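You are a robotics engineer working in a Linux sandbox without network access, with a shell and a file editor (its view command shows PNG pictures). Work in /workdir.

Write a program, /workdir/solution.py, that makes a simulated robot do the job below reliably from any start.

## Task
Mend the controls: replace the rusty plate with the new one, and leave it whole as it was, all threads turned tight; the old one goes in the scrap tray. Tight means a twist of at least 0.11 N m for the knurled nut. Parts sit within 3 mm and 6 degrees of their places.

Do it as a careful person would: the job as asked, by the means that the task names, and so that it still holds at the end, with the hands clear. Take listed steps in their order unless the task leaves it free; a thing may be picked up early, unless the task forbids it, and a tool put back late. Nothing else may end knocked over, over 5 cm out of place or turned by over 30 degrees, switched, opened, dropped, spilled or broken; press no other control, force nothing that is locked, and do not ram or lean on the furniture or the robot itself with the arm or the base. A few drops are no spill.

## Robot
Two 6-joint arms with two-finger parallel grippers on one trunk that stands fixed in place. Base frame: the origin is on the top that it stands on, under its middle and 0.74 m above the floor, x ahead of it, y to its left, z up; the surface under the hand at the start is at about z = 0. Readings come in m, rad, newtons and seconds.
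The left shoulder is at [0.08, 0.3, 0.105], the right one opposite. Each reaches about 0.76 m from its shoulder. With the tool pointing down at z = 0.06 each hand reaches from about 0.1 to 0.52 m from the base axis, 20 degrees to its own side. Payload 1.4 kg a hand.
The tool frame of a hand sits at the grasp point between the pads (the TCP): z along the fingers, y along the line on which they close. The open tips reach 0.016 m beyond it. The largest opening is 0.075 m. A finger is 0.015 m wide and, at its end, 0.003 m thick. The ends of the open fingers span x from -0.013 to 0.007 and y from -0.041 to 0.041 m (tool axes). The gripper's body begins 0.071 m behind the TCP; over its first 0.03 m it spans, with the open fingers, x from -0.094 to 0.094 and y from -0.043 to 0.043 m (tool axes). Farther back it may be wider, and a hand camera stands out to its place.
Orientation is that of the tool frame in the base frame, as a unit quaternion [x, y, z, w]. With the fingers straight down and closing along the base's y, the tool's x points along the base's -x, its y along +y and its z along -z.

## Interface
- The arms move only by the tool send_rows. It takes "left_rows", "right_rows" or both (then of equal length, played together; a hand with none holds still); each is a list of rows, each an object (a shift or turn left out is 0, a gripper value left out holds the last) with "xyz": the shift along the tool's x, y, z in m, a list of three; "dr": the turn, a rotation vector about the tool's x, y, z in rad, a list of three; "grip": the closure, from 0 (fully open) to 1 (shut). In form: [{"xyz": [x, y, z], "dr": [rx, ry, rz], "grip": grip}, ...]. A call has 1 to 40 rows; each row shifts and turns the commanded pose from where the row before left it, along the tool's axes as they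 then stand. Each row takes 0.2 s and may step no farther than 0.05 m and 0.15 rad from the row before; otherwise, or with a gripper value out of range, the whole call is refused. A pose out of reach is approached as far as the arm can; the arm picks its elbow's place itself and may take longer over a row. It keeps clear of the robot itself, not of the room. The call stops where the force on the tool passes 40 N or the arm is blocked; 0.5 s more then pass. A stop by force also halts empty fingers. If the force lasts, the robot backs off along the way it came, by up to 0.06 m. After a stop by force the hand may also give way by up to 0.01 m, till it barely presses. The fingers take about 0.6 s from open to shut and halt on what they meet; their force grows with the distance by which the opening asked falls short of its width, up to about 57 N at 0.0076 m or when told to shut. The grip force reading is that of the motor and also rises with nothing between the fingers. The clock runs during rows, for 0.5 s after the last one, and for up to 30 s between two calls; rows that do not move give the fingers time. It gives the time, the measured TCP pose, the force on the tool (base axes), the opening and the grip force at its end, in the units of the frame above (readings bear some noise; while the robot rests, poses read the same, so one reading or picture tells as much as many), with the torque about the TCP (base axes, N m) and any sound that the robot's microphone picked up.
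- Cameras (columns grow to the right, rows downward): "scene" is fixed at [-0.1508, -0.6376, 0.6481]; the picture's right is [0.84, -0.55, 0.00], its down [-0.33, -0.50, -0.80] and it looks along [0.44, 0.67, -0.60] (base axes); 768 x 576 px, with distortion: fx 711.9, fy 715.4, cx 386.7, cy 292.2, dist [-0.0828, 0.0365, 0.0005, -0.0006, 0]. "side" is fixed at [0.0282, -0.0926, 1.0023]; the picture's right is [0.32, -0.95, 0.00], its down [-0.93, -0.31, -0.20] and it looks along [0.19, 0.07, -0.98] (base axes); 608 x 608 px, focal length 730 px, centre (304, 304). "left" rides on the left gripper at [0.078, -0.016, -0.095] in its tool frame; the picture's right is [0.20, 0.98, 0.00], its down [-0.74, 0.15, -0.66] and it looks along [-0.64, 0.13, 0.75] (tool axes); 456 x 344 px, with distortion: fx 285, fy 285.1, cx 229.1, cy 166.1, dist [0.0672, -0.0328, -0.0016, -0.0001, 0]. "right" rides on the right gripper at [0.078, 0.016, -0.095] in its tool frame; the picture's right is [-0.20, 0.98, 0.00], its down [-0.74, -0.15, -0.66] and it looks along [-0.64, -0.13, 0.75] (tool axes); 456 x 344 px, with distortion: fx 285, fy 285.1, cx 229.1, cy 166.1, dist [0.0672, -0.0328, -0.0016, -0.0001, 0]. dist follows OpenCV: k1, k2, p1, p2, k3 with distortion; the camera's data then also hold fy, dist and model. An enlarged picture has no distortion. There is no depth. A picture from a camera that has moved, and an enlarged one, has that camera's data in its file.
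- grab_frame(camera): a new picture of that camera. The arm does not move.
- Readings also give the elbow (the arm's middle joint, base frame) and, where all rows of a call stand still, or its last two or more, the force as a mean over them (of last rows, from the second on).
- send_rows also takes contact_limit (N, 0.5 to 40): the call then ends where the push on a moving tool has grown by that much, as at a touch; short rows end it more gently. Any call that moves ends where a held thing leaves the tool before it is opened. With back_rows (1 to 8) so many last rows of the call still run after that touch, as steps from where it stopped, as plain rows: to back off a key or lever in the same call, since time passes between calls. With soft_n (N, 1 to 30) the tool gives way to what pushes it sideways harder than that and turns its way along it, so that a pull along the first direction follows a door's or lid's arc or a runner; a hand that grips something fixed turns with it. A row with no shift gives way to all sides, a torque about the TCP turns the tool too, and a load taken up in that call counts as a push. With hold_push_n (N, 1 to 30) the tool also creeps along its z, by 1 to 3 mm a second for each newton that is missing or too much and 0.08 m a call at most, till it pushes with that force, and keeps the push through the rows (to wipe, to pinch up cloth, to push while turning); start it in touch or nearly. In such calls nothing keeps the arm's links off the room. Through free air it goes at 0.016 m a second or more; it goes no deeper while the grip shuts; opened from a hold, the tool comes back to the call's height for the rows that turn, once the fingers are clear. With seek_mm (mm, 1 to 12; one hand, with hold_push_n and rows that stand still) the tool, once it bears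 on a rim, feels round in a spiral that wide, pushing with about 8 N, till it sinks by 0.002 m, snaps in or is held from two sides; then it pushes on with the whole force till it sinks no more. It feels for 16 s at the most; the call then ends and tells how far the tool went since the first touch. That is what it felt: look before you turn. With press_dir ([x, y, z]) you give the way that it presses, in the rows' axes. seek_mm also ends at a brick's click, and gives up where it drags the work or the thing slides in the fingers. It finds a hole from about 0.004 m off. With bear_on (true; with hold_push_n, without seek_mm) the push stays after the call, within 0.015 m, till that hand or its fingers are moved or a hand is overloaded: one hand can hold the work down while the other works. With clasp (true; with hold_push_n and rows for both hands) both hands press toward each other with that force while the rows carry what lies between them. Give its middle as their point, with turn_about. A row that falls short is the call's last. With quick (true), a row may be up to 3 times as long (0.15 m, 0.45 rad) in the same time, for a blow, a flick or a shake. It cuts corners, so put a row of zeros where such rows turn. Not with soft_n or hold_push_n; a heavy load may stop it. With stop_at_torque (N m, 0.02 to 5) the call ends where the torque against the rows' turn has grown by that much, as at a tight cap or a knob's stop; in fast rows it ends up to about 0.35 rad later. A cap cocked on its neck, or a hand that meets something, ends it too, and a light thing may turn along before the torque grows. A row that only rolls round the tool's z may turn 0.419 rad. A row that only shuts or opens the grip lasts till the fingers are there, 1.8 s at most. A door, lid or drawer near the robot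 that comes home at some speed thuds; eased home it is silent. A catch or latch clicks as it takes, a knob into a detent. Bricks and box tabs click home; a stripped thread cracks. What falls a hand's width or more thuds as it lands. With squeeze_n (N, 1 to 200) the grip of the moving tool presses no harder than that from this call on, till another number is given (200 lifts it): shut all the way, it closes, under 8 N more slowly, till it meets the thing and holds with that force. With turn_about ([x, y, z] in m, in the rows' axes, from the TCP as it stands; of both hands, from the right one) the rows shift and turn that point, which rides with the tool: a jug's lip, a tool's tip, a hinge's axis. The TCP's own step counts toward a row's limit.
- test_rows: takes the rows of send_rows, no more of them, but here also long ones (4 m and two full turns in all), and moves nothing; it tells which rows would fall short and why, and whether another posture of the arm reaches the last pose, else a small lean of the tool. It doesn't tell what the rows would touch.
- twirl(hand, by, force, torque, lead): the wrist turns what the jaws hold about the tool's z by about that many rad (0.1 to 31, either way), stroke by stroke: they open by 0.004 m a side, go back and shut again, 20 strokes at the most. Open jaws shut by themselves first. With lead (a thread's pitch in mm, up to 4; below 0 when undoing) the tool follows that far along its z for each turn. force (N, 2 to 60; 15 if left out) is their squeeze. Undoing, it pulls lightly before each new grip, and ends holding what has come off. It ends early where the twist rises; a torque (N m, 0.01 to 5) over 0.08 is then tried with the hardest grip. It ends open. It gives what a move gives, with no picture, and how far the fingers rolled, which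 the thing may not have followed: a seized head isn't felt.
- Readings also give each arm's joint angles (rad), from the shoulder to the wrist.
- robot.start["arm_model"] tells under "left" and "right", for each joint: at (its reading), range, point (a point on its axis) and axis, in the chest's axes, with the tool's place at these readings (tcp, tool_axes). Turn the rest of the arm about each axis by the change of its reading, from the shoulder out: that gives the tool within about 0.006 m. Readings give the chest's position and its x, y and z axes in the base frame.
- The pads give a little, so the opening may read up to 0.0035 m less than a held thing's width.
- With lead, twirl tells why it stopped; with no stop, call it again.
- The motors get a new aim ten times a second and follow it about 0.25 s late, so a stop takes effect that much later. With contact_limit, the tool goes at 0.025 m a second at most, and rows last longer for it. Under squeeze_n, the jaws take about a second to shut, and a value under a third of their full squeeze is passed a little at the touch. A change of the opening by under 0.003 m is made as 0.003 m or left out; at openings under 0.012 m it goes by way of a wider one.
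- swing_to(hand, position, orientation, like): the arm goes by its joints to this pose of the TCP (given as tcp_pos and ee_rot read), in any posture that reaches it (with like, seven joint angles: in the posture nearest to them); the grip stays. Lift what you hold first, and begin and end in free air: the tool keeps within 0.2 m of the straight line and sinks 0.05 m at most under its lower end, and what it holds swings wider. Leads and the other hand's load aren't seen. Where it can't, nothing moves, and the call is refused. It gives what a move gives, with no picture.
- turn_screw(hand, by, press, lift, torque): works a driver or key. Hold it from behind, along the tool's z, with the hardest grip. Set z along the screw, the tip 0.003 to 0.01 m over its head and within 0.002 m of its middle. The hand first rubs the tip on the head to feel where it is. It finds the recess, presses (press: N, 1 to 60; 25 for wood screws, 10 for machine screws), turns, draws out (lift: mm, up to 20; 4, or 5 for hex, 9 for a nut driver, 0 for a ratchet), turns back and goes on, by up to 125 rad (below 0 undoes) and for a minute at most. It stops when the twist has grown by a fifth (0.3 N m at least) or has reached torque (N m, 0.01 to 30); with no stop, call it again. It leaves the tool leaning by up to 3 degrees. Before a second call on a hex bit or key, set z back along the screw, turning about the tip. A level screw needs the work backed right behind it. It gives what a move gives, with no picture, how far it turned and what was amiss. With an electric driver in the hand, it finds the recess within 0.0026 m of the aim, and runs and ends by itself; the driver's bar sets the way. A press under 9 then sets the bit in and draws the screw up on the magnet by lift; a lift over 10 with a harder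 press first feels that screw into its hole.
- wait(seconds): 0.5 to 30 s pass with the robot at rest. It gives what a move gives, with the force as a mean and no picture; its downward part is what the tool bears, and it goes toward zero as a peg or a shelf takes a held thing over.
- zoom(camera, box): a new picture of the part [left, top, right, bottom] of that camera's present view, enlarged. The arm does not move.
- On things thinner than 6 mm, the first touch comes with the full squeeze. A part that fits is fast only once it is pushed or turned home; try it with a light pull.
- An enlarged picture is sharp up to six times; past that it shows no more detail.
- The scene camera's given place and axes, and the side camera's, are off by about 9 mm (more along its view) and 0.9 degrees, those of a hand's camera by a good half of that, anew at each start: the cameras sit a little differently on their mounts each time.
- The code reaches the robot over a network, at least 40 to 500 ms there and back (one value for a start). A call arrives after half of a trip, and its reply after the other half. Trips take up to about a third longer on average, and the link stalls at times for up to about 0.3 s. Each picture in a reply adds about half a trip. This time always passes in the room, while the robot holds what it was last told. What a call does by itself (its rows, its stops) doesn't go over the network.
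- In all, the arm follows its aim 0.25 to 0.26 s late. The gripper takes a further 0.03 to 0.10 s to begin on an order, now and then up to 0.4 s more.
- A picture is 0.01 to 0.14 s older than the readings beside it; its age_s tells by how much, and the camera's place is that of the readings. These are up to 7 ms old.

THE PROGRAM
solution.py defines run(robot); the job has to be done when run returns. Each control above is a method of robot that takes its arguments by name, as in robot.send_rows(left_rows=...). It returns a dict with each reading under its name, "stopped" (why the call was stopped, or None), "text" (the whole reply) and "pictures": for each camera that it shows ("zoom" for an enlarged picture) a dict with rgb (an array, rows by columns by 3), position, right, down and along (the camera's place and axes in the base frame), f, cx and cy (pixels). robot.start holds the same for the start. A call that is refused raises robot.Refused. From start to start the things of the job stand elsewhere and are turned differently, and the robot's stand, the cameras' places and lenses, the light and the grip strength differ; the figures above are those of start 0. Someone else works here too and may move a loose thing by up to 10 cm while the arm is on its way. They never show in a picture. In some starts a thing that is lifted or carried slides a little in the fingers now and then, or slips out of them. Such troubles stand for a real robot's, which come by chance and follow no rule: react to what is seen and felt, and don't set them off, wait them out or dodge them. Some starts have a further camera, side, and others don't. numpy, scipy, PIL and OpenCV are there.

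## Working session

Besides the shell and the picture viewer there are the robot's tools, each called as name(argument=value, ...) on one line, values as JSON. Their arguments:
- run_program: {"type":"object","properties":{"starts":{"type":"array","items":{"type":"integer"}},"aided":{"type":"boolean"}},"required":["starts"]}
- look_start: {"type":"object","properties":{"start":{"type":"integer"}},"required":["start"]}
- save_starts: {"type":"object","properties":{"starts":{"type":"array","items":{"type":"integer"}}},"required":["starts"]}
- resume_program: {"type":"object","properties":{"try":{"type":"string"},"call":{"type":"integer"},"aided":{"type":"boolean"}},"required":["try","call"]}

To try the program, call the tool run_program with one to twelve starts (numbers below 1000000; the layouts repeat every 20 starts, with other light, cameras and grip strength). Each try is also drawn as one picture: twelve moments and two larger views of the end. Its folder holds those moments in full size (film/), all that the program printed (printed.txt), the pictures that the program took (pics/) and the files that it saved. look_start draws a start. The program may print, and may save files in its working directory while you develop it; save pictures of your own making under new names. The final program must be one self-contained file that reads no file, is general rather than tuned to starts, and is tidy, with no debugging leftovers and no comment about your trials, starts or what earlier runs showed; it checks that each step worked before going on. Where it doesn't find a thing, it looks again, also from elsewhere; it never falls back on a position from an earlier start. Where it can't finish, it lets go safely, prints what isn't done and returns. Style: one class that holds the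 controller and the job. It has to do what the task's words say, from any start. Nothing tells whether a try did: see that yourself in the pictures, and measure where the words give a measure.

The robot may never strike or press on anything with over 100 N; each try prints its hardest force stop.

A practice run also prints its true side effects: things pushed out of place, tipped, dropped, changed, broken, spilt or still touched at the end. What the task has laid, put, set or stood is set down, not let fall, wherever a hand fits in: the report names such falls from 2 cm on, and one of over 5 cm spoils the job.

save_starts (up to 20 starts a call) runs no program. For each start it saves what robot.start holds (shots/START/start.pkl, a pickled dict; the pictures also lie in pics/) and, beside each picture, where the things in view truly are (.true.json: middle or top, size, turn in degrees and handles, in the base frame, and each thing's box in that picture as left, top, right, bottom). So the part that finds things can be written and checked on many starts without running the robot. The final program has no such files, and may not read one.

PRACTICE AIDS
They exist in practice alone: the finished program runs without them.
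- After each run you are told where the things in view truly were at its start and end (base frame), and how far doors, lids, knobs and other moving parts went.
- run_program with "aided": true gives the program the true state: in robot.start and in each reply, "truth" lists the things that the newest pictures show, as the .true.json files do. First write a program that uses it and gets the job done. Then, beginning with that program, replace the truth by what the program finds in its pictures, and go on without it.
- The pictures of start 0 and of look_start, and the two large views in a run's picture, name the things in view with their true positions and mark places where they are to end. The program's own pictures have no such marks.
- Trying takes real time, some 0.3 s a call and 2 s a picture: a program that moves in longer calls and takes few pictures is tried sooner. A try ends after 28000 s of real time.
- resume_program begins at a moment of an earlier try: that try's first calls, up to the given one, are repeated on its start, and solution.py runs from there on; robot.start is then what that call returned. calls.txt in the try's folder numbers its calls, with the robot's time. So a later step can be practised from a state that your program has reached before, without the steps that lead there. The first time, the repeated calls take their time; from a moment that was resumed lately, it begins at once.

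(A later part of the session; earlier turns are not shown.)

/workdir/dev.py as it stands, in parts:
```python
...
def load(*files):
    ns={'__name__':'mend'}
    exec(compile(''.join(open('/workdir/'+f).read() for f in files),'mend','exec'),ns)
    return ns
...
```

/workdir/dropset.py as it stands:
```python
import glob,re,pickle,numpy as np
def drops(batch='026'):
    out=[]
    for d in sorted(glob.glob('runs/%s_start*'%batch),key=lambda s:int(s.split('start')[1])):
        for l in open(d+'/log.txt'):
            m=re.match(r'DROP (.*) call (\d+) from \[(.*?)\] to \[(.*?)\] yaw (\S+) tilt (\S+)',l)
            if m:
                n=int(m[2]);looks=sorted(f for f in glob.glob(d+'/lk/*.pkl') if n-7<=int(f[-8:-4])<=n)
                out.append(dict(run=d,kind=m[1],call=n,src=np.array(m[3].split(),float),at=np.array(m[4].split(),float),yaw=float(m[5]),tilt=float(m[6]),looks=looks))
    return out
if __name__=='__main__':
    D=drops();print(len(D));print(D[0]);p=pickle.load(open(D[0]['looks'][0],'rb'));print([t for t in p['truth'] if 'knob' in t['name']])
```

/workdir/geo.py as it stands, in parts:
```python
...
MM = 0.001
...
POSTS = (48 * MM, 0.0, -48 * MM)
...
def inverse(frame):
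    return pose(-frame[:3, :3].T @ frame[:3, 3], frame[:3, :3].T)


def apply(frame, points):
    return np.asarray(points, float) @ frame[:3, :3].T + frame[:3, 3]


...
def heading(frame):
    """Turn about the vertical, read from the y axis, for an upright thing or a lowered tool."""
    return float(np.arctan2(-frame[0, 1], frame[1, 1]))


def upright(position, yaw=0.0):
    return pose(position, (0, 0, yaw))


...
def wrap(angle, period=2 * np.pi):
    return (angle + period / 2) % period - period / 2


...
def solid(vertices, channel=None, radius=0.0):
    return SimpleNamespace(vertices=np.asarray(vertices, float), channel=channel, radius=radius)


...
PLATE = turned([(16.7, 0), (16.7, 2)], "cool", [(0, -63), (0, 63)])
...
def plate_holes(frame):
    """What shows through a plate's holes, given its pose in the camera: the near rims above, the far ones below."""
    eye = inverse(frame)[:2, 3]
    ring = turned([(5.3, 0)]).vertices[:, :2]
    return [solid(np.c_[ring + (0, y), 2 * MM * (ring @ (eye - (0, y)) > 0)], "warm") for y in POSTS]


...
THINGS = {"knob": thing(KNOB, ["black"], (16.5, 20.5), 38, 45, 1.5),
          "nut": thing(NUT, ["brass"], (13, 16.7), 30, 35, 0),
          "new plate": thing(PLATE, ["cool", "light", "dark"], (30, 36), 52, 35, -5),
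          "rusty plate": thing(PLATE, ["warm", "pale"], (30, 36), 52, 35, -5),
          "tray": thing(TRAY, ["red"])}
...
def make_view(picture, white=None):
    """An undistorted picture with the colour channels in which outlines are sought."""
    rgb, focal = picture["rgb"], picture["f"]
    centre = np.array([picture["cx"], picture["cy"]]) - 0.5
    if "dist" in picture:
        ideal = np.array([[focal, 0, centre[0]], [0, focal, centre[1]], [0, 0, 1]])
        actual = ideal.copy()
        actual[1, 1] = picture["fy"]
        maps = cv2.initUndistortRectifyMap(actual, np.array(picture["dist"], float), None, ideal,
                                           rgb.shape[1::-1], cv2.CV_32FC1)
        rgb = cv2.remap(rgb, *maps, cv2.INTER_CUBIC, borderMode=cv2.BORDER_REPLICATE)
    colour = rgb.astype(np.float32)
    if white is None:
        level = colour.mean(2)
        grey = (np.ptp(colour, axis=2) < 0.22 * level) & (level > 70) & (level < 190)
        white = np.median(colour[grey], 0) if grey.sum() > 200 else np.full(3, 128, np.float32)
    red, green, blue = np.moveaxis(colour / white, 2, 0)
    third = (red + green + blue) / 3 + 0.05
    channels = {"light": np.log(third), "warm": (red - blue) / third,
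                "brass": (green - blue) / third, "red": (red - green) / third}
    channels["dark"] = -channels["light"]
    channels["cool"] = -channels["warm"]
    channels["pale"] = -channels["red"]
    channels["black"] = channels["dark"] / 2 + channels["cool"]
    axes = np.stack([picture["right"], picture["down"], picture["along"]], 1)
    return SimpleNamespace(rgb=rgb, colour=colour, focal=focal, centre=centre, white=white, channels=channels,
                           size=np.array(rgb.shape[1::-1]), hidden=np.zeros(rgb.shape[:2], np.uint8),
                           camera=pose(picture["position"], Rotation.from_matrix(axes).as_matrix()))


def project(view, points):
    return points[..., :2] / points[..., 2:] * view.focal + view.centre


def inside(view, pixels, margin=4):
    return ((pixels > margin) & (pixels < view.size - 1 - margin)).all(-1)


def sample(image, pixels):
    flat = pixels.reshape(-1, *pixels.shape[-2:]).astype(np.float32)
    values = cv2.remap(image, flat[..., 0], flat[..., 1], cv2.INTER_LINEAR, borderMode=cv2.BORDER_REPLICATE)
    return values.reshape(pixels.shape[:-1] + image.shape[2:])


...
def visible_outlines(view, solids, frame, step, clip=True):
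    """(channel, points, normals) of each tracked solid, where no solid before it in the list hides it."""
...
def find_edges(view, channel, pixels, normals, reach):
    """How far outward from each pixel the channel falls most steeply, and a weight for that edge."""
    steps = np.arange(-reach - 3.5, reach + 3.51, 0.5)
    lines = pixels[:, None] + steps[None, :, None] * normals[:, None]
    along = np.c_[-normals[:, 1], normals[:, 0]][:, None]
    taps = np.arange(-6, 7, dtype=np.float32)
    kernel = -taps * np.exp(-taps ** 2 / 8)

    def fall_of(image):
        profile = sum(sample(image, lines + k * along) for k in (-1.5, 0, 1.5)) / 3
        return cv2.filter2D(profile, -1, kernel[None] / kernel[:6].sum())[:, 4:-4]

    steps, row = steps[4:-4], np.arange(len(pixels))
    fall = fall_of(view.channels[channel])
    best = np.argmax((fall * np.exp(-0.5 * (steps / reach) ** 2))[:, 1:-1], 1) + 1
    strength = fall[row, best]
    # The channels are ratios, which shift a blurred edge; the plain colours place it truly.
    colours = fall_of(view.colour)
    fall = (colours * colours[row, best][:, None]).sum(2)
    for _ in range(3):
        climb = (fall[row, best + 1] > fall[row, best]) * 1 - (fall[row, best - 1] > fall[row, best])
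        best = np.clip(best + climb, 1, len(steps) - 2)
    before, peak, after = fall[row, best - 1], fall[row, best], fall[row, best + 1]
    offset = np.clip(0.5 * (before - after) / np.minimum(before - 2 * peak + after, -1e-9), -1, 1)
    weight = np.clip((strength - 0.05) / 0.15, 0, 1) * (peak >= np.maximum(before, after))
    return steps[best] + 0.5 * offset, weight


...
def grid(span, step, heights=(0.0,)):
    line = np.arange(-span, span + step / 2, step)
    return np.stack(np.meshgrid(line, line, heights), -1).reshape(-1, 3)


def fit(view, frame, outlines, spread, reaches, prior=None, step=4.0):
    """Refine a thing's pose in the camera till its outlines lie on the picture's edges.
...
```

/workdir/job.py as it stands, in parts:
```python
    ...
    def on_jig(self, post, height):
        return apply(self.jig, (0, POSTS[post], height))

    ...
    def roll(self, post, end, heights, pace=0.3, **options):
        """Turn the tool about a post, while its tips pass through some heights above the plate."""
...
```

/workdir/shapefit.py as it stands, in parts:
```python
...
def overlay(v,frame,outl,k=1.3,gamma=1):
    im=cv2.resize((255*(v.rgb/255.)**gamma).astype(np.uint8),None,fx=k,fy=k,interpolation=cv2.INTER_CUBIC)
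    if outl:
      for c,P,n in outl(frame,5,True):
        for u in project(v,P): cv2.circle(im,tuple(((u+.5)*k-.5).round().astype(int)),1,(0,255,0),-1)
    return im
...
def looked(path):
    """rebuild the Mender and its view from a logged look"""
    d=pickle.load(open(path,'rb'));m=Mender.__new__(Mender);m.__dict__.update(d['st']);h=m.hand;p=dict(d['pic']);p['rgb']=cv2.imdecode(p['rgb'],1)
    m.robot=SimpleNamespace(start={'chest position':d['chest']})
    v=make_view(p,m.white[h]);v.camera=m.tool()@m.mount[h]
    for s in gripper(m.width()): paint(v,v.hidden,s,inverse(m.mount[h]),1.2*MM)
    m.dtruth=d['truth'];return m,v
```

View /workdir/v/a.png

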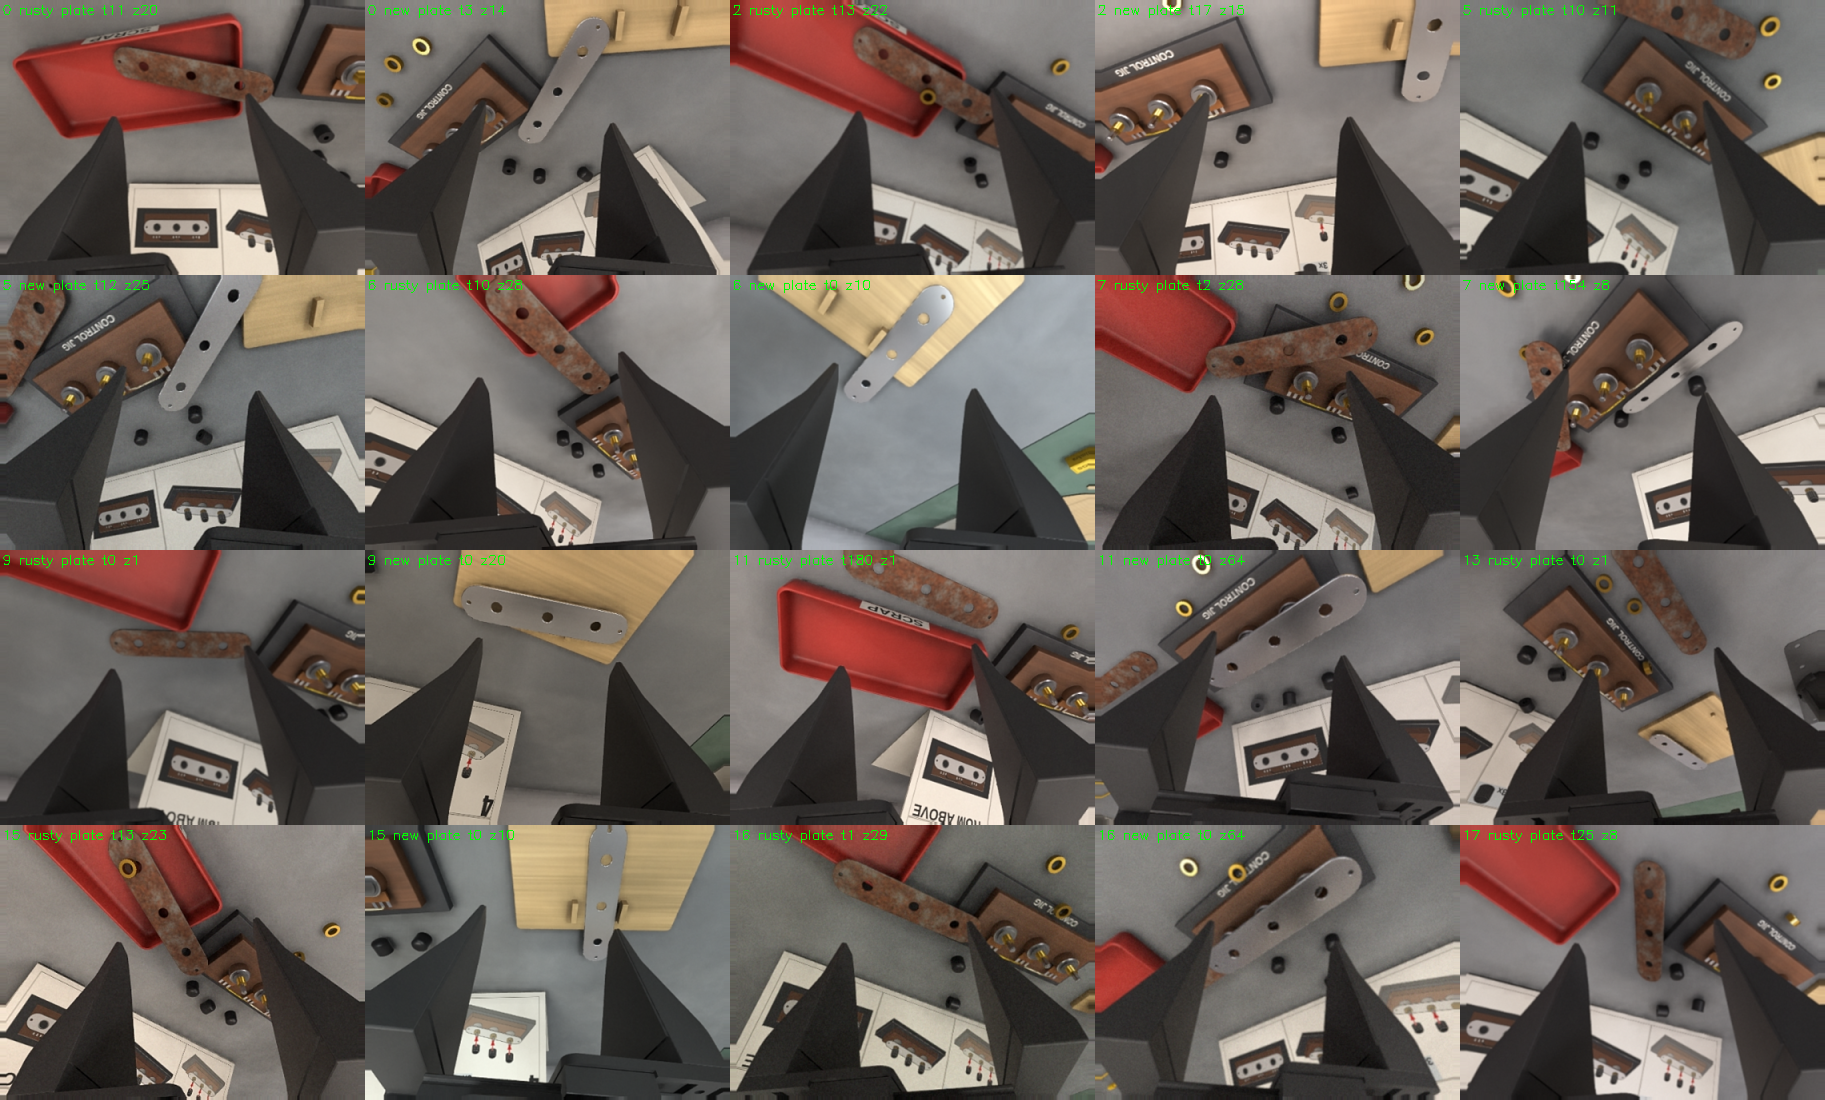

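```bash
cd /workdir && cp geo.py geo_v2.py && cp core.py core_v2.py && cp job.py job_v2.py && python3 - <<'EOF'
s=open('geo.py').read()
s=s.replace('''    channels["black"] = channels["dark"] / 2 + channels["cool"]
''','''    channels["black"] = channels["dark"] / 2 + channels["cool"]
    channels["any"] = np.dstack([channels["light"], channels["warm"], channels["red"]])
''')
s=s.replace('''    fall = fall_of(view.channels[channel])
''','''    fall = fall_of(view.channels[channel])
    if channel == "any":
        fall = np.linalg.norm(fall, axis=2)
''')
open('geo.py','w').write(s)
EOF
cat > t18.py <<'EOF'
from shapefit import *
from dropset import drops
import sys,time
from multiprocessing import Pool
def from_above(view, channel, height, step, span=0.18):
    eye, along = view.camera[:3, 3], view.camera[:3, 2]
    middle = eye + along * (height - eye[2]) / along[2]
    side = int(round(2 * span / step)) + 1
    points = (middle + grid(span, step)).reshape(side, side, 3)
    seen = apply(inverse(view.camera), points)
    pixels = project(view, seen)
    shown = inside(view, pixels) & (seen[..., 2] > 0.02) & (sample(view.hidden, pixels) == 0)
    return points, sample(cv2.GaussianBlur(view.channels[channel], (0, 0), 0.8), pixels), cv2.erode(shown.astype(np.float32), np.ones((3, 3)))
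TAU=float(sys.argv[1]) if len(sys.argv)>1 else 0.04
def plate_guesses(view, count=6):
    step = 1.5 * MM
    x, y = np.meshgrid(*[np.arange(-58, 59) * step] * 2)
    found = []
    for height in (2, 12, 22, 32, 45, 64):
        points, image, shown = from_above(view, "any", height * MM, step)
        slope = cv2.Scharr(image, -1, 1, 0) / 32 + 1j * cv2.Scharr(image, -1, 0, 1) / 32
        field = (slope ** 2).sum(2)
        field = field / (np.abs(field) + TAU ** 2) * shown
        spectrum = np.fft.fft2(field, (360, 360))
        for yaw in np.radians(np.arange(0, 180, 5)):
            local = (x + 1j * y) * np.exp(-1j * yaw)
            rims = [(local - 1j * np.clip(local.imag, -63 * MM, 63 * MM), 16.7 * MM,1)] + [(local - 1j * post, 5.3 * MM,1.5) for post in POSTS]
            template = sum(w*np.exp(-0.5 * ((np.abs(arm) - radius) / (1.5 * MM)) ** 2 + 2j * (np.angle(arm) + yaw)) for arm, radius,w in rims)
            key=round(yaw,3)
            if key not in C: C[key]=np.fft.fft2(template[::-1,::-1].conj(),(360,360))/np.abs(template).sum()
            score = np.fft.ifft2(spectrum*C[key]).real[58:58+241,58:58+241]
            i=np.unravel_index(score.argmax(),score.shape)
            found.append((score[i], points[i], yaw))
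    out=[]
    for s,p,yaw in sorted(found,key=lambda f:-f[0]):
        if all(np.linalg.norm(p-q[:3,3])>0.025 or abs(wrap(yaw-heading(q),np.pi))>0.3 for _,q in out): out.append((s,upright(p-(0,0,2*MM),yaw)))
    return out[:count]
C={}
def outl(view):
    shape=solid(PLATE.vertices,'any')
    def f(frame,step,clip):
        holes=[solid(h.vertices,'any') for h in plate_holes(frame)]
        return visible_outlines(view,holes+[shape],frame,step,clip)
    return f
def work(d):
    res=[];ims=[]
    for f in d['looks']:
        m,v=looked(f);t=time.time()
        G=plate_guesses(v);t=time.time()-t;line=[]
        true=apply(m.jig,d['at']*1e-3);u=project(v,apply(inverse(v.camera),true))
        best=None
        for s,fr in G:
            r=fit(v,inverse(v.camera)@fr,outl(v),[0.01,0.01,0.015,0.2,0.3,0.1],(8,6,5,4,3,2,2),step=3)
            W=v.camera@r.frame;e=np.linalg.norm(apply(W,(0,0,MM))-true)*1e3
            if r.share>0.5 or e<15: line.append('[s%.2f sh%.2f n%d e%.0f t%.0f]'%(s,r.share,r.count,e,np.degrees(np.arccos(W[2,2]))))
            if best is None or r.count*r.share>best.count*best.share: best=r
        res.append('   u%s %s'%(u.round(),' '.join(line)));ims.append(overlay(v,best.frame,outl(v),0.8))
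    return '%s %s tilt %d z %d (%.1fs)\n'%(d['run'][5:],d['kind'],d['tilt'],d['at'][2],t)+'\n'.join(res),ims
if __name__=='__main__':
    cv2.setNumThreads(1)
    R=Pool(6).map(work,[d for d in drops() if 'plate' in d['kind']])
    for r,_ in R: print(r)
    pickle.dump([i for _,i in R],open('v/ims.pkl','wb'))
EOF
nproc; OMP_NUM_THREADS=1 python3 t18.py
```

```text
2
026_start0 rusty plate tilt 11 z 20 (3.6s)
   u[240.  95.] [s0.65 sh0.99 n179 e2 t11] [s0.45 sh0.65 n134 e38 t21] [s0.39 sh0.58 n139 e66 t25] [s0.36 sh0.60 n119 e48 t15]
   u[139.  60.] [s0.57 sh1.00 n189 e1 t11] [s0.37 sh0.79 n157 e28 t17]
   u[245. -13.] [s0.46 sh0.77 n81 e274 t2] [s0.39 sh0.64 n75 e244 t6] [s0.33 sh0.73 n94 e256 t1]
   u[344.  56.] [s0.66 sh0.99 n196 e3 t12] [s0.44 sh0.70 n152 e29 t18]
026_start0 new plate tilt 3 z 14 (3.3s)
   u[237. 114.] [s0.59 sh1.00 n170 e3 t3] [s0.44 sh0.71 n130 e21 t15]
   u[159. 147.] [s0.43 sh1.00 n96 e5 t3] [s0.34 sh0.96 n91 e5 t6]
   u[175.  29.] [s0.48 sh1.00 n120 e4 t2]
   u[316.  41.] [s0.47 sh1.00 n130 e2 t4]
026_start2 rusty plate tilt 13 z 22 (3.7s)
   u[248. 100.] [s0.58 sh0.97 n170 e4 t13] [s0.47 sh0.97 n170 e4 t13] [s0.38 sh0.51 n125 e77 t11]
   u[166.  36.] [s0.43 sh0.98 n143 e5 t11]
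   u[300. -10.] [s0.45 sh0.80 n70 e286 t4] [s0.37 sh0.83 n71 e259 t7] [s0.36 sh0.68 n54 e236 t2] [s0.35 sh0.52 n98 e79 t11] [s0.33 sh0.84 n67 e271 t1]
   u[344. 120.] [s0.50 sh0.89 n116 e10 t6] [s0.47 sh0.64 n93 e19 t2] [s0.35 sh0.54 n98 e68 t4]
026_start2 new plate tilt 17 z 15 (3.7s)
   u[ 599. -120.] [s0.31 sh0.55 n56 e417 t5] [s0.29 sh0.57 n62 e385 t7]
   u[425.  29.] [s0.33 sh0.96 n108 e1 t17]
   u[ 665. -272.] [s0.32 sh0.61 n106 e262 t8] [s0.30 sh0.69 n48 e466 t3] [s0.28 sh0.71 n58 e477 t4]
   u[ 933. -472.] 
026_start5 rusty plate tilt 10 z 11 (3.6s)
   u[272.  17.] [s0.43 sh1.00 n132 e2 t11]
   u[ 192. -110.] [s0.36 sh0.98 n43 e308 t2] [s0.32 sh0.91 n40 e333 t7] [s0.30 sh0.98 n43 e284 t6] [s0.30 sh0.58 n52 e248 t8]
   u[ 350. -134.] [s0.39 sh0.62 n58 e344 t29] [s0.36 sh0.57 n112 e110 t6] [s0.35 sh0.58 n59 e322 t16] [s0.35 sh0.86 n75 e371 t10] [s0.33 sh0.52 n87 e133 t13] [s0.32 sh0.66 n67 e291 t8]
   u[342.  72.] [s0.68 sh1.00 n190 e1 t10] [s0.51 sh0.64 n140 e42 t17] [s0.35 sh0.58 n117 e33 t19]
026_start5 new plate tilt 12 z 25 (3.8s)
   u[254.  89.] [s0.54 sh1.00 n175 e2 t12] [s0.52 sh0.98 n112 e186 t11] [s0.44 sh1.00 n175 e2 t12] [s0.29 sh0.68 n82 e150 t29]
   u[155. 109.] [s0.44 sh1.00 n133 e1 t11] [s0.31 sh1.00 n133 e1 t11] [s0.27 sh0.53 n54 e103 t10]
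   u[220. -35.] [s0.31 sh0.80 n78 e272 t3] [s0.27 sh0.82 n73 e245 t6] [s0.26 sh0.69 n61 e320 t6]
   u[356.  15.] [s0.60 sh1.00 n138 e188 t12] [s0.49 sh1.00 n138 e187 t12] [s0.39 sh0.68 n118 e48 t12] [s0.38 sh0.66 n62 e309 t4] [s0.38 sh1.00 n128 e2 t13] [s0.35 sh0.65 n66 e291 t6]
026_start6 rusty plate tilt 10 z 28 (3.8s)
   u[249.  92.] [s0.58 sh0.99 n178 e5 t10] [s0.43 sh0.74 n136 e30 t19] [s0.34 sh0.50 n52 e175 t2]
   u[170.  -3.] 
   u[321. -21.] [s0.43 sh0.65 n55 e332 t3] [s0.41 sh0.61 n57 e299 t24] [s0.32 sh0.61 n67 e251 t8] [s0.31 sh0.55 n60 e276 t20]
   u[329. 129.] [s0.39 sh0.56 n105 e118 t14] [s0.35 sh0.54 n93 e120 t3] [s0.33 sh0.50 n66 e48 t4]
026_start6 new plate tilt 0 z 10 (3.8s)
   u[294. 124.] [s0.72 sh0.94 n147 e3 t1] [s0.35 sh0.94 n147 e2 t1]
   u[199. 102.] [s0.73 sh0.91 n160 e4 t3] [s0.30 sh0.72 n129 e24 t16] [s0.22 sh0.63 n82 e45 t2]
   u[332.  46.] [s0.49 sh0.88 n116 e3 t1] [s0.27 sh0.68 n89 e39 t18] [s0.22 sh0.61 n86 e53 t11]
   u[411.  84.] [s0.55 sh0.87 n123 e4 t1] [s0.33 sh0.89 n125 e5 t3]
026_start7 rusty plate tilt 2 z 28 (3.8s)
   u[241.  95.] [s0.56 sh0.94 n190 e1 t1] [s0.41 sh0.66 n132 e46 t6] [s0.37 sh0.77 n147 e18 t19] [s0.35 sh0.67 n153 e33 t15]
   u[146.  22.] [s0.34 sh0.94 n150 e2 t2] [s0.30 sh0.56 n108 e82 t8] [s0.28 sh0.52 n45 e269 t11]
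   u[281. -39.] [s0.38 sh0.83 n64 e275 t4] [s0.37 sh0.63 n56 e289 t2] [s0.32 sh0.69 n51 e249 t3] [s0.30 sh0.56 n45 e220 t5]
   u[338. 100.] [s0.50 sh0.91 n173 e2 t1] [s0.36 sh0.63 n67 e220 t5] [s0.35 sh0.77 n143 e19 t11] [s0.35 sh0.75 n105 e169 t23] [s0.32 sh0.71 n151 e44 t14]
026_start7 new plate tilt 154 z 8 (3.6s)
   u[266. 124.] [s0.43 sh0.96 n150 e3 t28] [s0.32 sh0.54 n91 e71 t14]
   u[188. 172.] [s0.42 sh0.96 n119 e7 t28] [s0.27 sh0.87 n48 e143 t2] [s0.26 sh0.57 n63 e143 t6]
   u[202.  35.] [s0.45 sh0.76 n71 e254 t2] [s0.41 sh0.67 n69 e216 t3] [s0.34 sh0.60 n70 e187 t7] [s0.31 sh0.63 n100 e52 t26]
   u[357.  26.] [s0.58 sh0.97 n147 e144 t3] [s0.42 sh0.63 n96 e153 t6] [s0.37 sh0.54 n87 e78 t14] [s0.36 sh0.66 n49 e299 t17]
026_start9 rusty plate tilt 0 z 1 (3.7s)
   u[228. 118.] [s0.66 sh0.93 n146 e2 t3] [s0.45 sh0.72 n67 e225 t2] [s0.43 sh0.77 n126 e16 t5] [s0.39 sh0.63 n62 e208 t6] [s0.36 sh0.62 n117 e53 t16]
   u[137.  69.] [s0.63 sh0.90 n174 e2 t4] [s0.45 sh0.73 n147 e18 t6] [s0.36 sh0.65 n137 e46 t18]
   u[256.  20.] [s0.43 sh0.96 n136 e2 t2] [s0.36 sh0.83 n62 e262 t1] [s0.33 sh0.80 n60 e237 t4]
   u[327. 115.] [s0.64 sh0.93 n148 e1 t2] [s0.41 sh0.71 n121 e18 t5] [s0.33 sh0.62 n116 e62 t16]
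026_start9 new plate tilt 0 z 20 (3.6s)
   u[222.  91.] [s0.71 sh0.99 n195 e7 t1] [s0.47 sh0.77 n157 e13 t5]
   u[115.  44.] [s0.50 sh0.99 n161 e10 t2] [s0.37 sh0.99 n162 e10 t2] [s0.21 sh0.21 n43 e11 t8]
   u[226.  29.] [s0.45 sh0.99 n152 e8 t2] [s0.32 sh0.99 n152 e8 t2]
   u[325.  74.] [s0.74 sh0.99 n204 e5 t1] [s0.53 sh0.72 n160 e26 t13] [s0.28 sh0.70 n73 e222 t7]
026_start11 rusty plate tilt 180 z 1 (3.9s)
   u[248.  45.] [s0.60 sh0.94 n163 e3 t6] [s0.40 sh0.80 n90 e146 t18] [s0.38 sh0.60 n47 e288 t2] [s0.38 sh0.64 n136 e72 t16] [s0.37 sh0.65 n112 e28 t12]
   u[165. -15.] [s0.42 sh0.83 n65 e297 t5] [s0.39 sh0.74 n110 e136 t21] [s0.38 sh0.67 n46 e264 t1] [s0.33 sh0.66 n45 e228 t5] [s0.33 sh0.78 n64 e273 t9]
   u[276. -98.] [s0.29 sh0.58 n41 e259 t7] [s0.29 sh0.51 n75 e145 t6]
   u[338.  37.] [s0.66 sh0.98 n196 e3 t4] [s0.42 sh0.55 n163 e102 t17] [s0.42 sh0.68 n149 e30 t13] [s0.39 sh0.78 n82 e153 t7]
026_start11 new plate tilt 0 z 64 (4.0s)
   u[224. 114.] [s0.52 sh0.93 n185 e2 t1] [s0.51 sh0.66 n97 e62 t10] [s0.44 sh0.78 n71 e244 t2] [s0.40 sh0.76 n70 e210 t6]
   u[128. 149.] [s0.40 sh0.53 n91 e47 t13] [s0.36 sh0.63 n127 e43 t13]
   u[149. -10.] [s0.38 sh0.88 n76 e270 t2] [s0.37 sh0.76 n53 e254 t3] [s0.36 sh0.90 n75 e237 t4] [s0.30 sh0.48 n62 e7 t1]
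   u[319.  21.] [s0.41 sh0.96 n71 e246 t4] [s0.37 sh0.88 n138 e1 t2]
026_start13 rusty plate tilt 0 z 1 (4.0s)
   u[340. -29.] 
   u[ 296. -227.] [s0.45 sh0.98 n58 e287 t0] [s0.34 sh0.88 n50 e311 t9] [s0.33 sh0.84 n53 e256 t10] [s0.32 sh0.66 n53 e283 t14] [s0.27 sh0.68 n54 e220 t8]
   u[389.  55.] [s0.44 sh0.57 n91 e42 t9] [s0.43 sh0.78 n109 e13 t3]
   u[256.  64.] [s0.63 sh0.96 n138 e5 t1] [s0.45 sh0.95 n136 e6 t2] [s0.44 sh0.56 n101 e45 t12] [s0.37 sh0.60 n90 e50 t7] [s0.35 sh0.71 n65 e216 t12]
026_start15 rusty plate tilt 13 z 23 (4.0s)
   u[205. 109.] [s0.56 sh0.96 n184 e1 t14] [s0.38 sh0.60 n95 e30 t11] [s0.35 sh0.57 n99 e66 t9] [s0.34 sh0.57 n105 e61 t2] [s0.30 sh0.56 n100 e66 t3]
   u[123.  19.] [s0.37 sh0.98 n128 e2 t12] [s0.34 sh0.70 n126 e48 t11] [s0.31 sh0.55 n76 e155 t5]
   u[265.  21.] [s0.34 sh0.59 n58 e250 t7] [s0.34 sh0.95 n122 e2 t13] [s0.32 sh0.67 n61 e299 t18] [s0.31 sh0.57 n56 e274 t8] [s0.31 sh0.57 n75 e53 t30]
   u[294. 145.] [s0.48 sh0.95 n112 e2 t13]
026_start15 new plate tilt 0 z 10 (4.0s)
   u[404.  47.] [s0.39 sh0.99 n116 e3 t2] [s0.28 sh0.60 n70 e196 t14]
   u[294. 105.] [s0.60 sh0.97 n135 e4 t3] [s0.37 sh0.73 n104 e29 t19] [s0.25 sh0.88 n61 e257 t1]
   u[410. -37.] [s0.26 sh1.00 n73 e6 t1] [s0.23 sh0.67 n64 e260 t4] [s0.23 sh1.00 n73 e3 t2]
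   u[555. -91.] [s0.26 sh0.93 n77 e346 t46] [s0.26 sh0.95 n71 e341 t39]
026_start16 rusty plate tilt 1 z 29 (3.9s)
   u[233. 103.] [s0.66 sh0.98 n172 e3 t2] [s0.39 sh0.66 n140 e43 t18] [s0.39 sh0.50 n109 e51 t6] [s0.38 sh0.78 n125 e21 t15] [s0.30 sh0.59 n55 e222 t3]
   u[140.  41.] [s0.49 sh0.70 n134 e47 t3] [s0.45 sh0.97 n151 e2 t1] [s0.35 sh0.60 n121 e62 t20] [s0.32 sh0.57 n83 e98 t12] [s0.31 sh0.64 n49 e267 t5]
   u[273. -10.] [s0.40 sh0.74 n54 e309 t7] [s0.38 sh0.69 n57 e284 t8] [s0.33 sh0.65 n54 e255 t18] [s0.32 sh0.58 n103 e127 t1]
   u[326. 119.] [s0.65 sh0.96 n155 e4 t3] [s0.46 sh0.78 n134 e9 t5] [s0.43 sh0.74 n72 e237 t1] [s0.40 sh0.71 n72 e210 t3] [s0.35 sh0.65 n124 e46 t15]
026_start16 new plate tilt 0 z 64 (2.4s)
   u[222. 125.] [s0.60 sh0.92 n184 e1 t1] [s0.52 sh0.65 n110 e63 t3] [s0.46 sh0.68 n119 e42 t15] [s0.29 sh0.29 n57 e15 t4]
   u[133. 163.] [s0.42 sh0.56 n81 e41 t4]
   u[142.   5.] [s0.39 sh0.98 n123 e1 t1] [s0.37 sh0.79 n82 e159 t2]
   u[317.  31.] [s0.53 sh0.79 n93 e160 t1] [s0.43 sh0.73 n147 e49 t4] [s0.32 sh0.78 n46 e319 t4]
026_start17 rusty plate tilt 25 z 8 (2.4s)
   u[157.  74.] [s0.51 sh0.99 n133 e7 t23] [s0.32 sh0.99 n133 e4 t25]
   u[ 36. -56.] [s0.28 sh1.00 n37 e354 t0]
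   u[210. -22.] [s0.34 sh0.53 n91 e113 t9] [s0.30 sh1.00 n78 e7 t23]
   u[240. 134.] [s0.74 sh0.96 n139 e6 t26] [s0.55 sh0.97 n140 e6 t26]
026_start17 new plate tilt 35 z 11 (2.5s)
   u[250. 128.] [s0.28 sh0.91 n69 e174 t46]
   u[160. 148.] 
   u[203.  49.] [s0.32 sh0.43 n73 e6 t12] [s0.27 sh0.60 n49 e180 t7]
   u[333.  66.] [s0.36 sh0.73 n83 e148 t4] [s0.32 sh0.52 n105 e83 t2] [s0.29 sh0.70 n82 e146 t4]
026_start18 new plate tilt 0 z 20 (2.5s)
   u[223.  83.] [s0.70 sh0.99 n180 e4 t2] [s0.45 sh0.68 n134 e24 t11] [s0.36 sh0.60 n127 e48 t21] [s0.29 sh0.60 n59 e147 t3]
   u[121.  56.] [s0.69 sh0.92 n190 e3 t1] [s0.46 sh0.92 n190 e3 t1]
   u[215. -40.] [s0.23 sh0.65 n50 e33 t1] [s0.22 sh0.77 n49 e281 t5]
   u[315.  45.] [s0.60 sh0.96 n166 e2 t2] [s0.37 sh0.76 n132 e17 t9] [s0.34 sh0.59 n82 e200 t5] [s0.34 sh0.67 n95 e194 t6]
```

```bash
cd /workdir && cat > t19.py <<'EOF'
from shapefit import *
from dropset import drops
import sys,time
sys.argv=sys.argv[:1]
from t18 import from_above
def round_guesses(view, kind):
    step=1.5*MM
    points,image,shown=from_above(view,THINGS[kind].channels[0],THINGS[kind].size[2]/2,step)
    r=THINGS[kind].size[0]/2/step
    weight=cv2.GaussianBlur(shown,(0,0),0.5*r)+1e-6
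    core=cv2.GaussianBlur(image*shown,(0,0),0.5*r)/weight
    small=cv2.GaussianBlur(image*shown,(0,0),0.3*r)/(cv2.GaussianBlur(shown,(0,0),0.3*r)+1e-6)
    falls=[]
    for a in np.linspace(0,2*np.pi,12,endpoint=False):
        sh=np.round(2.0*r*np.array([np.cos(a),np.sin(a)])).astype(int)
        falls.append(np.clip(core-np.roll(small,sh,(0,1)),-0.2,0.5)*np.roll(shown,sh,(0,1)))
    score=np.sort(falls,0)[:7].mean(0)*shown*0.5+np.mean(falls,0)*shown*0.5
    score=cv2.GaussianBlur(score.astype(np.float32),(0,0),1.5)
    peak=(score==cv2.dilate(score,np.ones((13,13))))&(score>0.03)
    order=np.argsort(-score[peak])
    return score[peak][order],points[peak][order]
for d in drops():
    if 'plate' in d['kind']: continue
    line=[]
    for f in d['looks']:
        m,v=looked(f);true=apply(m.jig,d['at']*1e-3);u=project(v,apply(inverse(v.camera),true))
        if not inside(v,u,10) or v.hidden[int(u[1]),int(u[0])]: line.append('-');continue
        S,P=round_guesses(v,d['kind'])
        U=project(v,apply(inverse(v.camera),P));dep=apply(inverse(v.camera),true)[2]
        e=np.linalg.norm(U-u,axis=1)*dep/v.focal*1e3
        others=[apply(m.jig,np.array(t['centre'])-(np.array([t2 for t2 in pickle.load(open(d['looks'][0],'rb'))['truth']+m.dtruth if t2['name']=='control jig'][0]['centre'])*(1,1,0))) for t in m.dtruth if d['kind'] in t['name'] and 'centre' in t] if any(t['name']=='control jig' for t in m.dtruth) else []
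        others+=[m.on_jig(p,0.05 if d['kind']=='nut' else 0.062) for p in range(3)]
        O=project(v,apply(inverse(v.camera),np.array(others)));false=np.linalg.norm(U[:,None]-O[None],axis=2).min(1)*dep/v.focal>0.011
        hit=np.nonzero(e<10)[0]
        line.append(('%.2f e%.0f'%(S[hit[0]],e[hit[0]]) if len(hit) else 'MISS')+' f'+','.join('%.2f'%s for s in S[false&(e>=10)][:2]))
    if d['tilt'] or d['at'][2]>10 or any('MISS' in l for l in line) or np.random.rand()<0.2: print(d['run'][14:],d['kind'],d['at'],int(d['tilt']),' | '.join(line))
EOF
OMP_NUM_THREADS=1 python3 t19.py
```

```text
0 knob [176.  53.  10.] 90 - | 0.39 e6 f0.18,0.15 | 0.33 e5 f0.36,0.27 | 0.38 e4 f0.18,0.17
0 knob [ 92. -18.   9.] 180 0.38 e3 f0.38,0.27 | 0.44 e2 f0.25,0.25 | 0.41 e3 f0.40,0.38 | 0.23 e4 f0.34,0.31
2 knob [112.  -1.   9.] 0 0.40 e6 f0.34,0.31 | 0.43 e6 f0.37,0.32 | 0.33 e4 f0.37,0.36 | 0.40 e6 f0.26,0.24
2 knob [ 90. -40.  10.] 90 0.26 e4 f0.37,0.32 | 0.24 e7 f0.34,0.33 | 0.28 e4 f0.37,0.37 | -
2 nut [-16.   3.  47.] 0 MISS f0.15,0.06 | - | - | MISS f0.13,0.05
2 nut [-16.   4.  47.] 0 0.22 e6 f0.06,0.04 | 0.25 e2 f0.08,0.07 | MISS f0.14,0.14 | -
5 knob [156.  34.  10.] 90 - | 0.46 e5 f0.35,0.31 | 0.46 e6 f0.45,0.41 | -
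5 knob [114. -47.   9.] 0 0.44 e7 f0.23,0.19 | 0.42 e3 f0.22,0.19 | 0.36 e8 f0.49,0.42 | 0.46 e9 f0.30,0.27
5 nut [ 1.  0. 47.] 0 0.37 e3 f0.10,0.09 | 0.29 e2 f0.09,0.09 | 0.32 e2 f0.16,0.08 | 0.37 e6 f0.08,0.07
5 nut [-96.  -1.   3.] 0 0.33 e3 f0.10,0.08 | 0.42 e3 f0.16,0.10 | - | -
6 knob [76. 45.  9.] 0 0.34 e4 f0.45,0.32 | MISS f0.45,0.45 | 0.34 e3 f0.45,0.37 | 0.30 e5 f0.46,0.40
6 knob [ 70. -25.   9.] 0 0.32 e6 f0.45,0.43 | 0.36 e9 f0.45,0.44 | 0.32 e4 f0.47,0.40 | 0.22 e5 f0.39,0.38
6 nut [-29. -45.  30.] 0 0.30 e2 f0.14,0.05 | 0.29 e2 f0.11,0.08 | - | -
7 knob [195. 159.  10.] 90 0.44 e6 f0.29,0.23 | 0.35 e7 f0.21,0.18 | MISS f0.43,0.35 | -
7 nut [-31. -49.  30.] 0 0.31 e1 f0.12,0.09 | 0.19 e4 f0.14,0.14 | - | 0.15 e5 f0.09,0.08
9 knob [78. 47.  9.] 0 0.34 e5 f0.40,0.38 | MISS f0.31,0.26 | 0.33 e4 f0.40,0.39 | -
9 knob [62. 64.  9.] 0 MISS f0.44,0.43 | MISS f0.41,0.39 | - | -
9 knob [ 60. -49.  10.] 90 0.39 e7 f0.40,0.31 | - | - | -
9 nut [-75.   2.   8.] 90 0.40 e2 f0.13,0.08 | 0.15 e3 f0.15,0.08 | - | -
9 nut [-59.  50.   3.] 0 0.35 e3 f0.17,0.09 | 0.41 e3 f0.14,0.12 | - | -
11 knob [114.  35.  10.] 90 0.35 e5 f0.38,0.38 | 0.13 e8 f0.31,0.30 | 0.34 e6 f0.40,0.38 | 0.36 e2 f0.39,0.37
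11 knob [111. -24.  10.] 141 0.33 e3 f0.39,0.39 | - | 0.37 e5 f0.36,0.36 | 0.36 e1 f0.42,0.38
11 knob [ 96. -68.  10.] 141 0.39 e6 f0.35,0.34 | - | 0.42 e6 f0.35,0.34 | 0.24 e5 f0.34,0.33
13 knob [156.  12.   9.] 90 0.40 e7 f0.32,0.25 | 0.39 e10 f0.33,0.27 | 0.38 e8 f0.44,0.36 | 0.19 e9 f0.34,0.33
13 knob [70. -7. 10.] 90 0.45 e6 f0.36,0.18 | 0.49 e6 f0.19,0.18 | 0.39 e4 f0.47,0.45 | 0.44 e2 f0.21,0.16
13 nut [-28.  47.  30.] 0 0.30 e1 f0.16,0.15 | - | - | 0.15 e5 f0.13,0.06
13 nut [-70. -21.   3.] 180 0.39 e2 f0.08,0.07 | 0.22 e3 f0.15,0.14 | 0.09 e3 f0.14,0.07 | 0.26 e3 f0.09,0.06
13 nut [-14. -48.  47.] 0 MISS f0.14,0.14 | MISS f0.13,0.08 | - | MISS f0.18,0.13
15 knob [88. -3. 10.] 90 0.41 e3 f0.32,0.31 | 0.45 e5 f0.30,0.30 | 0.43 e4 f0.39,0.38 | 0.40 e1 f0.41,0.39
15 nut [ -2. -48.  60.] 46 0.27 e5 f0.12,0.11 | 0.14 e4 f0.12,0.09 | 0.20 e5 f0.13,0.11 | 0.18 e8 f0.08,0.08
15 nut [  0. -48.  52.] 0 0.37 e4 f0.14,0.07 | 0.21 e5 f0.16,0.10 | - | 0.38 e2 f0.14,0.12
15 nut [-54.   7.   8.] 90 0.42 e1 f0.16,0.08 | 0.28 e4 f0.09,0.08 | 0.42 e2 f0.09,0.08 | 0.20 e4 f0.15,0.05
16 knob [150.  -7.  10.] 90 - | 0.41 e6 f0.22,0.20 | 0.32 e5 f0.41,0.40 | 0.37 e5 f0.29,0.27
16 knob [ 78. -48.   9.] 0 0.33 e4 f0.48,0.36 | - | 0.32 e4 f0.43,0.41 | MISS f0.36,0.35
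16 nut [-44.   1.  17.] 0 0.30 e1 f0.14,0.08 | 0.11 e3 f0.15,0.08 | - | -
16 nut [-96.  52.   3.] 180 0.34 e1 f0.17,0.16 | 0.26 e3 f0.09,0.08 | - | -
17 knob [104.  12.  10.] 141 0.41 e2 f0.43,0.28 | 0.26 e6 f0.43,0.41 | 0.44 e3 f0.45,0.30 | 0.42 e1 f0.38,0.36
17 knob [107.  21.  10.] 142 0.40 e1 f0.33,0.30 | 0.36 e6 f0.42,0.37 | 0.42 e1 f0.41,0.34 | 0.41 e3 f0.38,0.35
17 knob [151. -13.  10.] 90 0.38 e5 f0.33,0.30 | 0.25 e7 f0.42,0.37 | 0.35 e5 f0.41,0.34 | 0.40 e3 f0.38,0.35
17 nut [-77.  51.   3.] 0 0.31 e2 f0.14,0.09 | - | - | -
17 nut [-61.   1.   8.] 90 0.41 e1 f0.12,0.08 | - | - | -
17 nut [-76. -47.   3.] 0 0.35 e1 f0.08,0.06 | 0.21 e2 f0.14,0.09 | - | -
18 knob [31. -2. 36.] 0 0.28 e4 f0.30,0.28 | - | - | -
18 knob [105.  -5.  10.] 141 MISS f0.41,0.39 | 0.36 e5 f0.39,0.39 | 0.22 e6 f0.43,0.37 | -
18 nut [-41.  51.  17.] 0 0.29 e2 f0.15,0.10 | - | - | -
```

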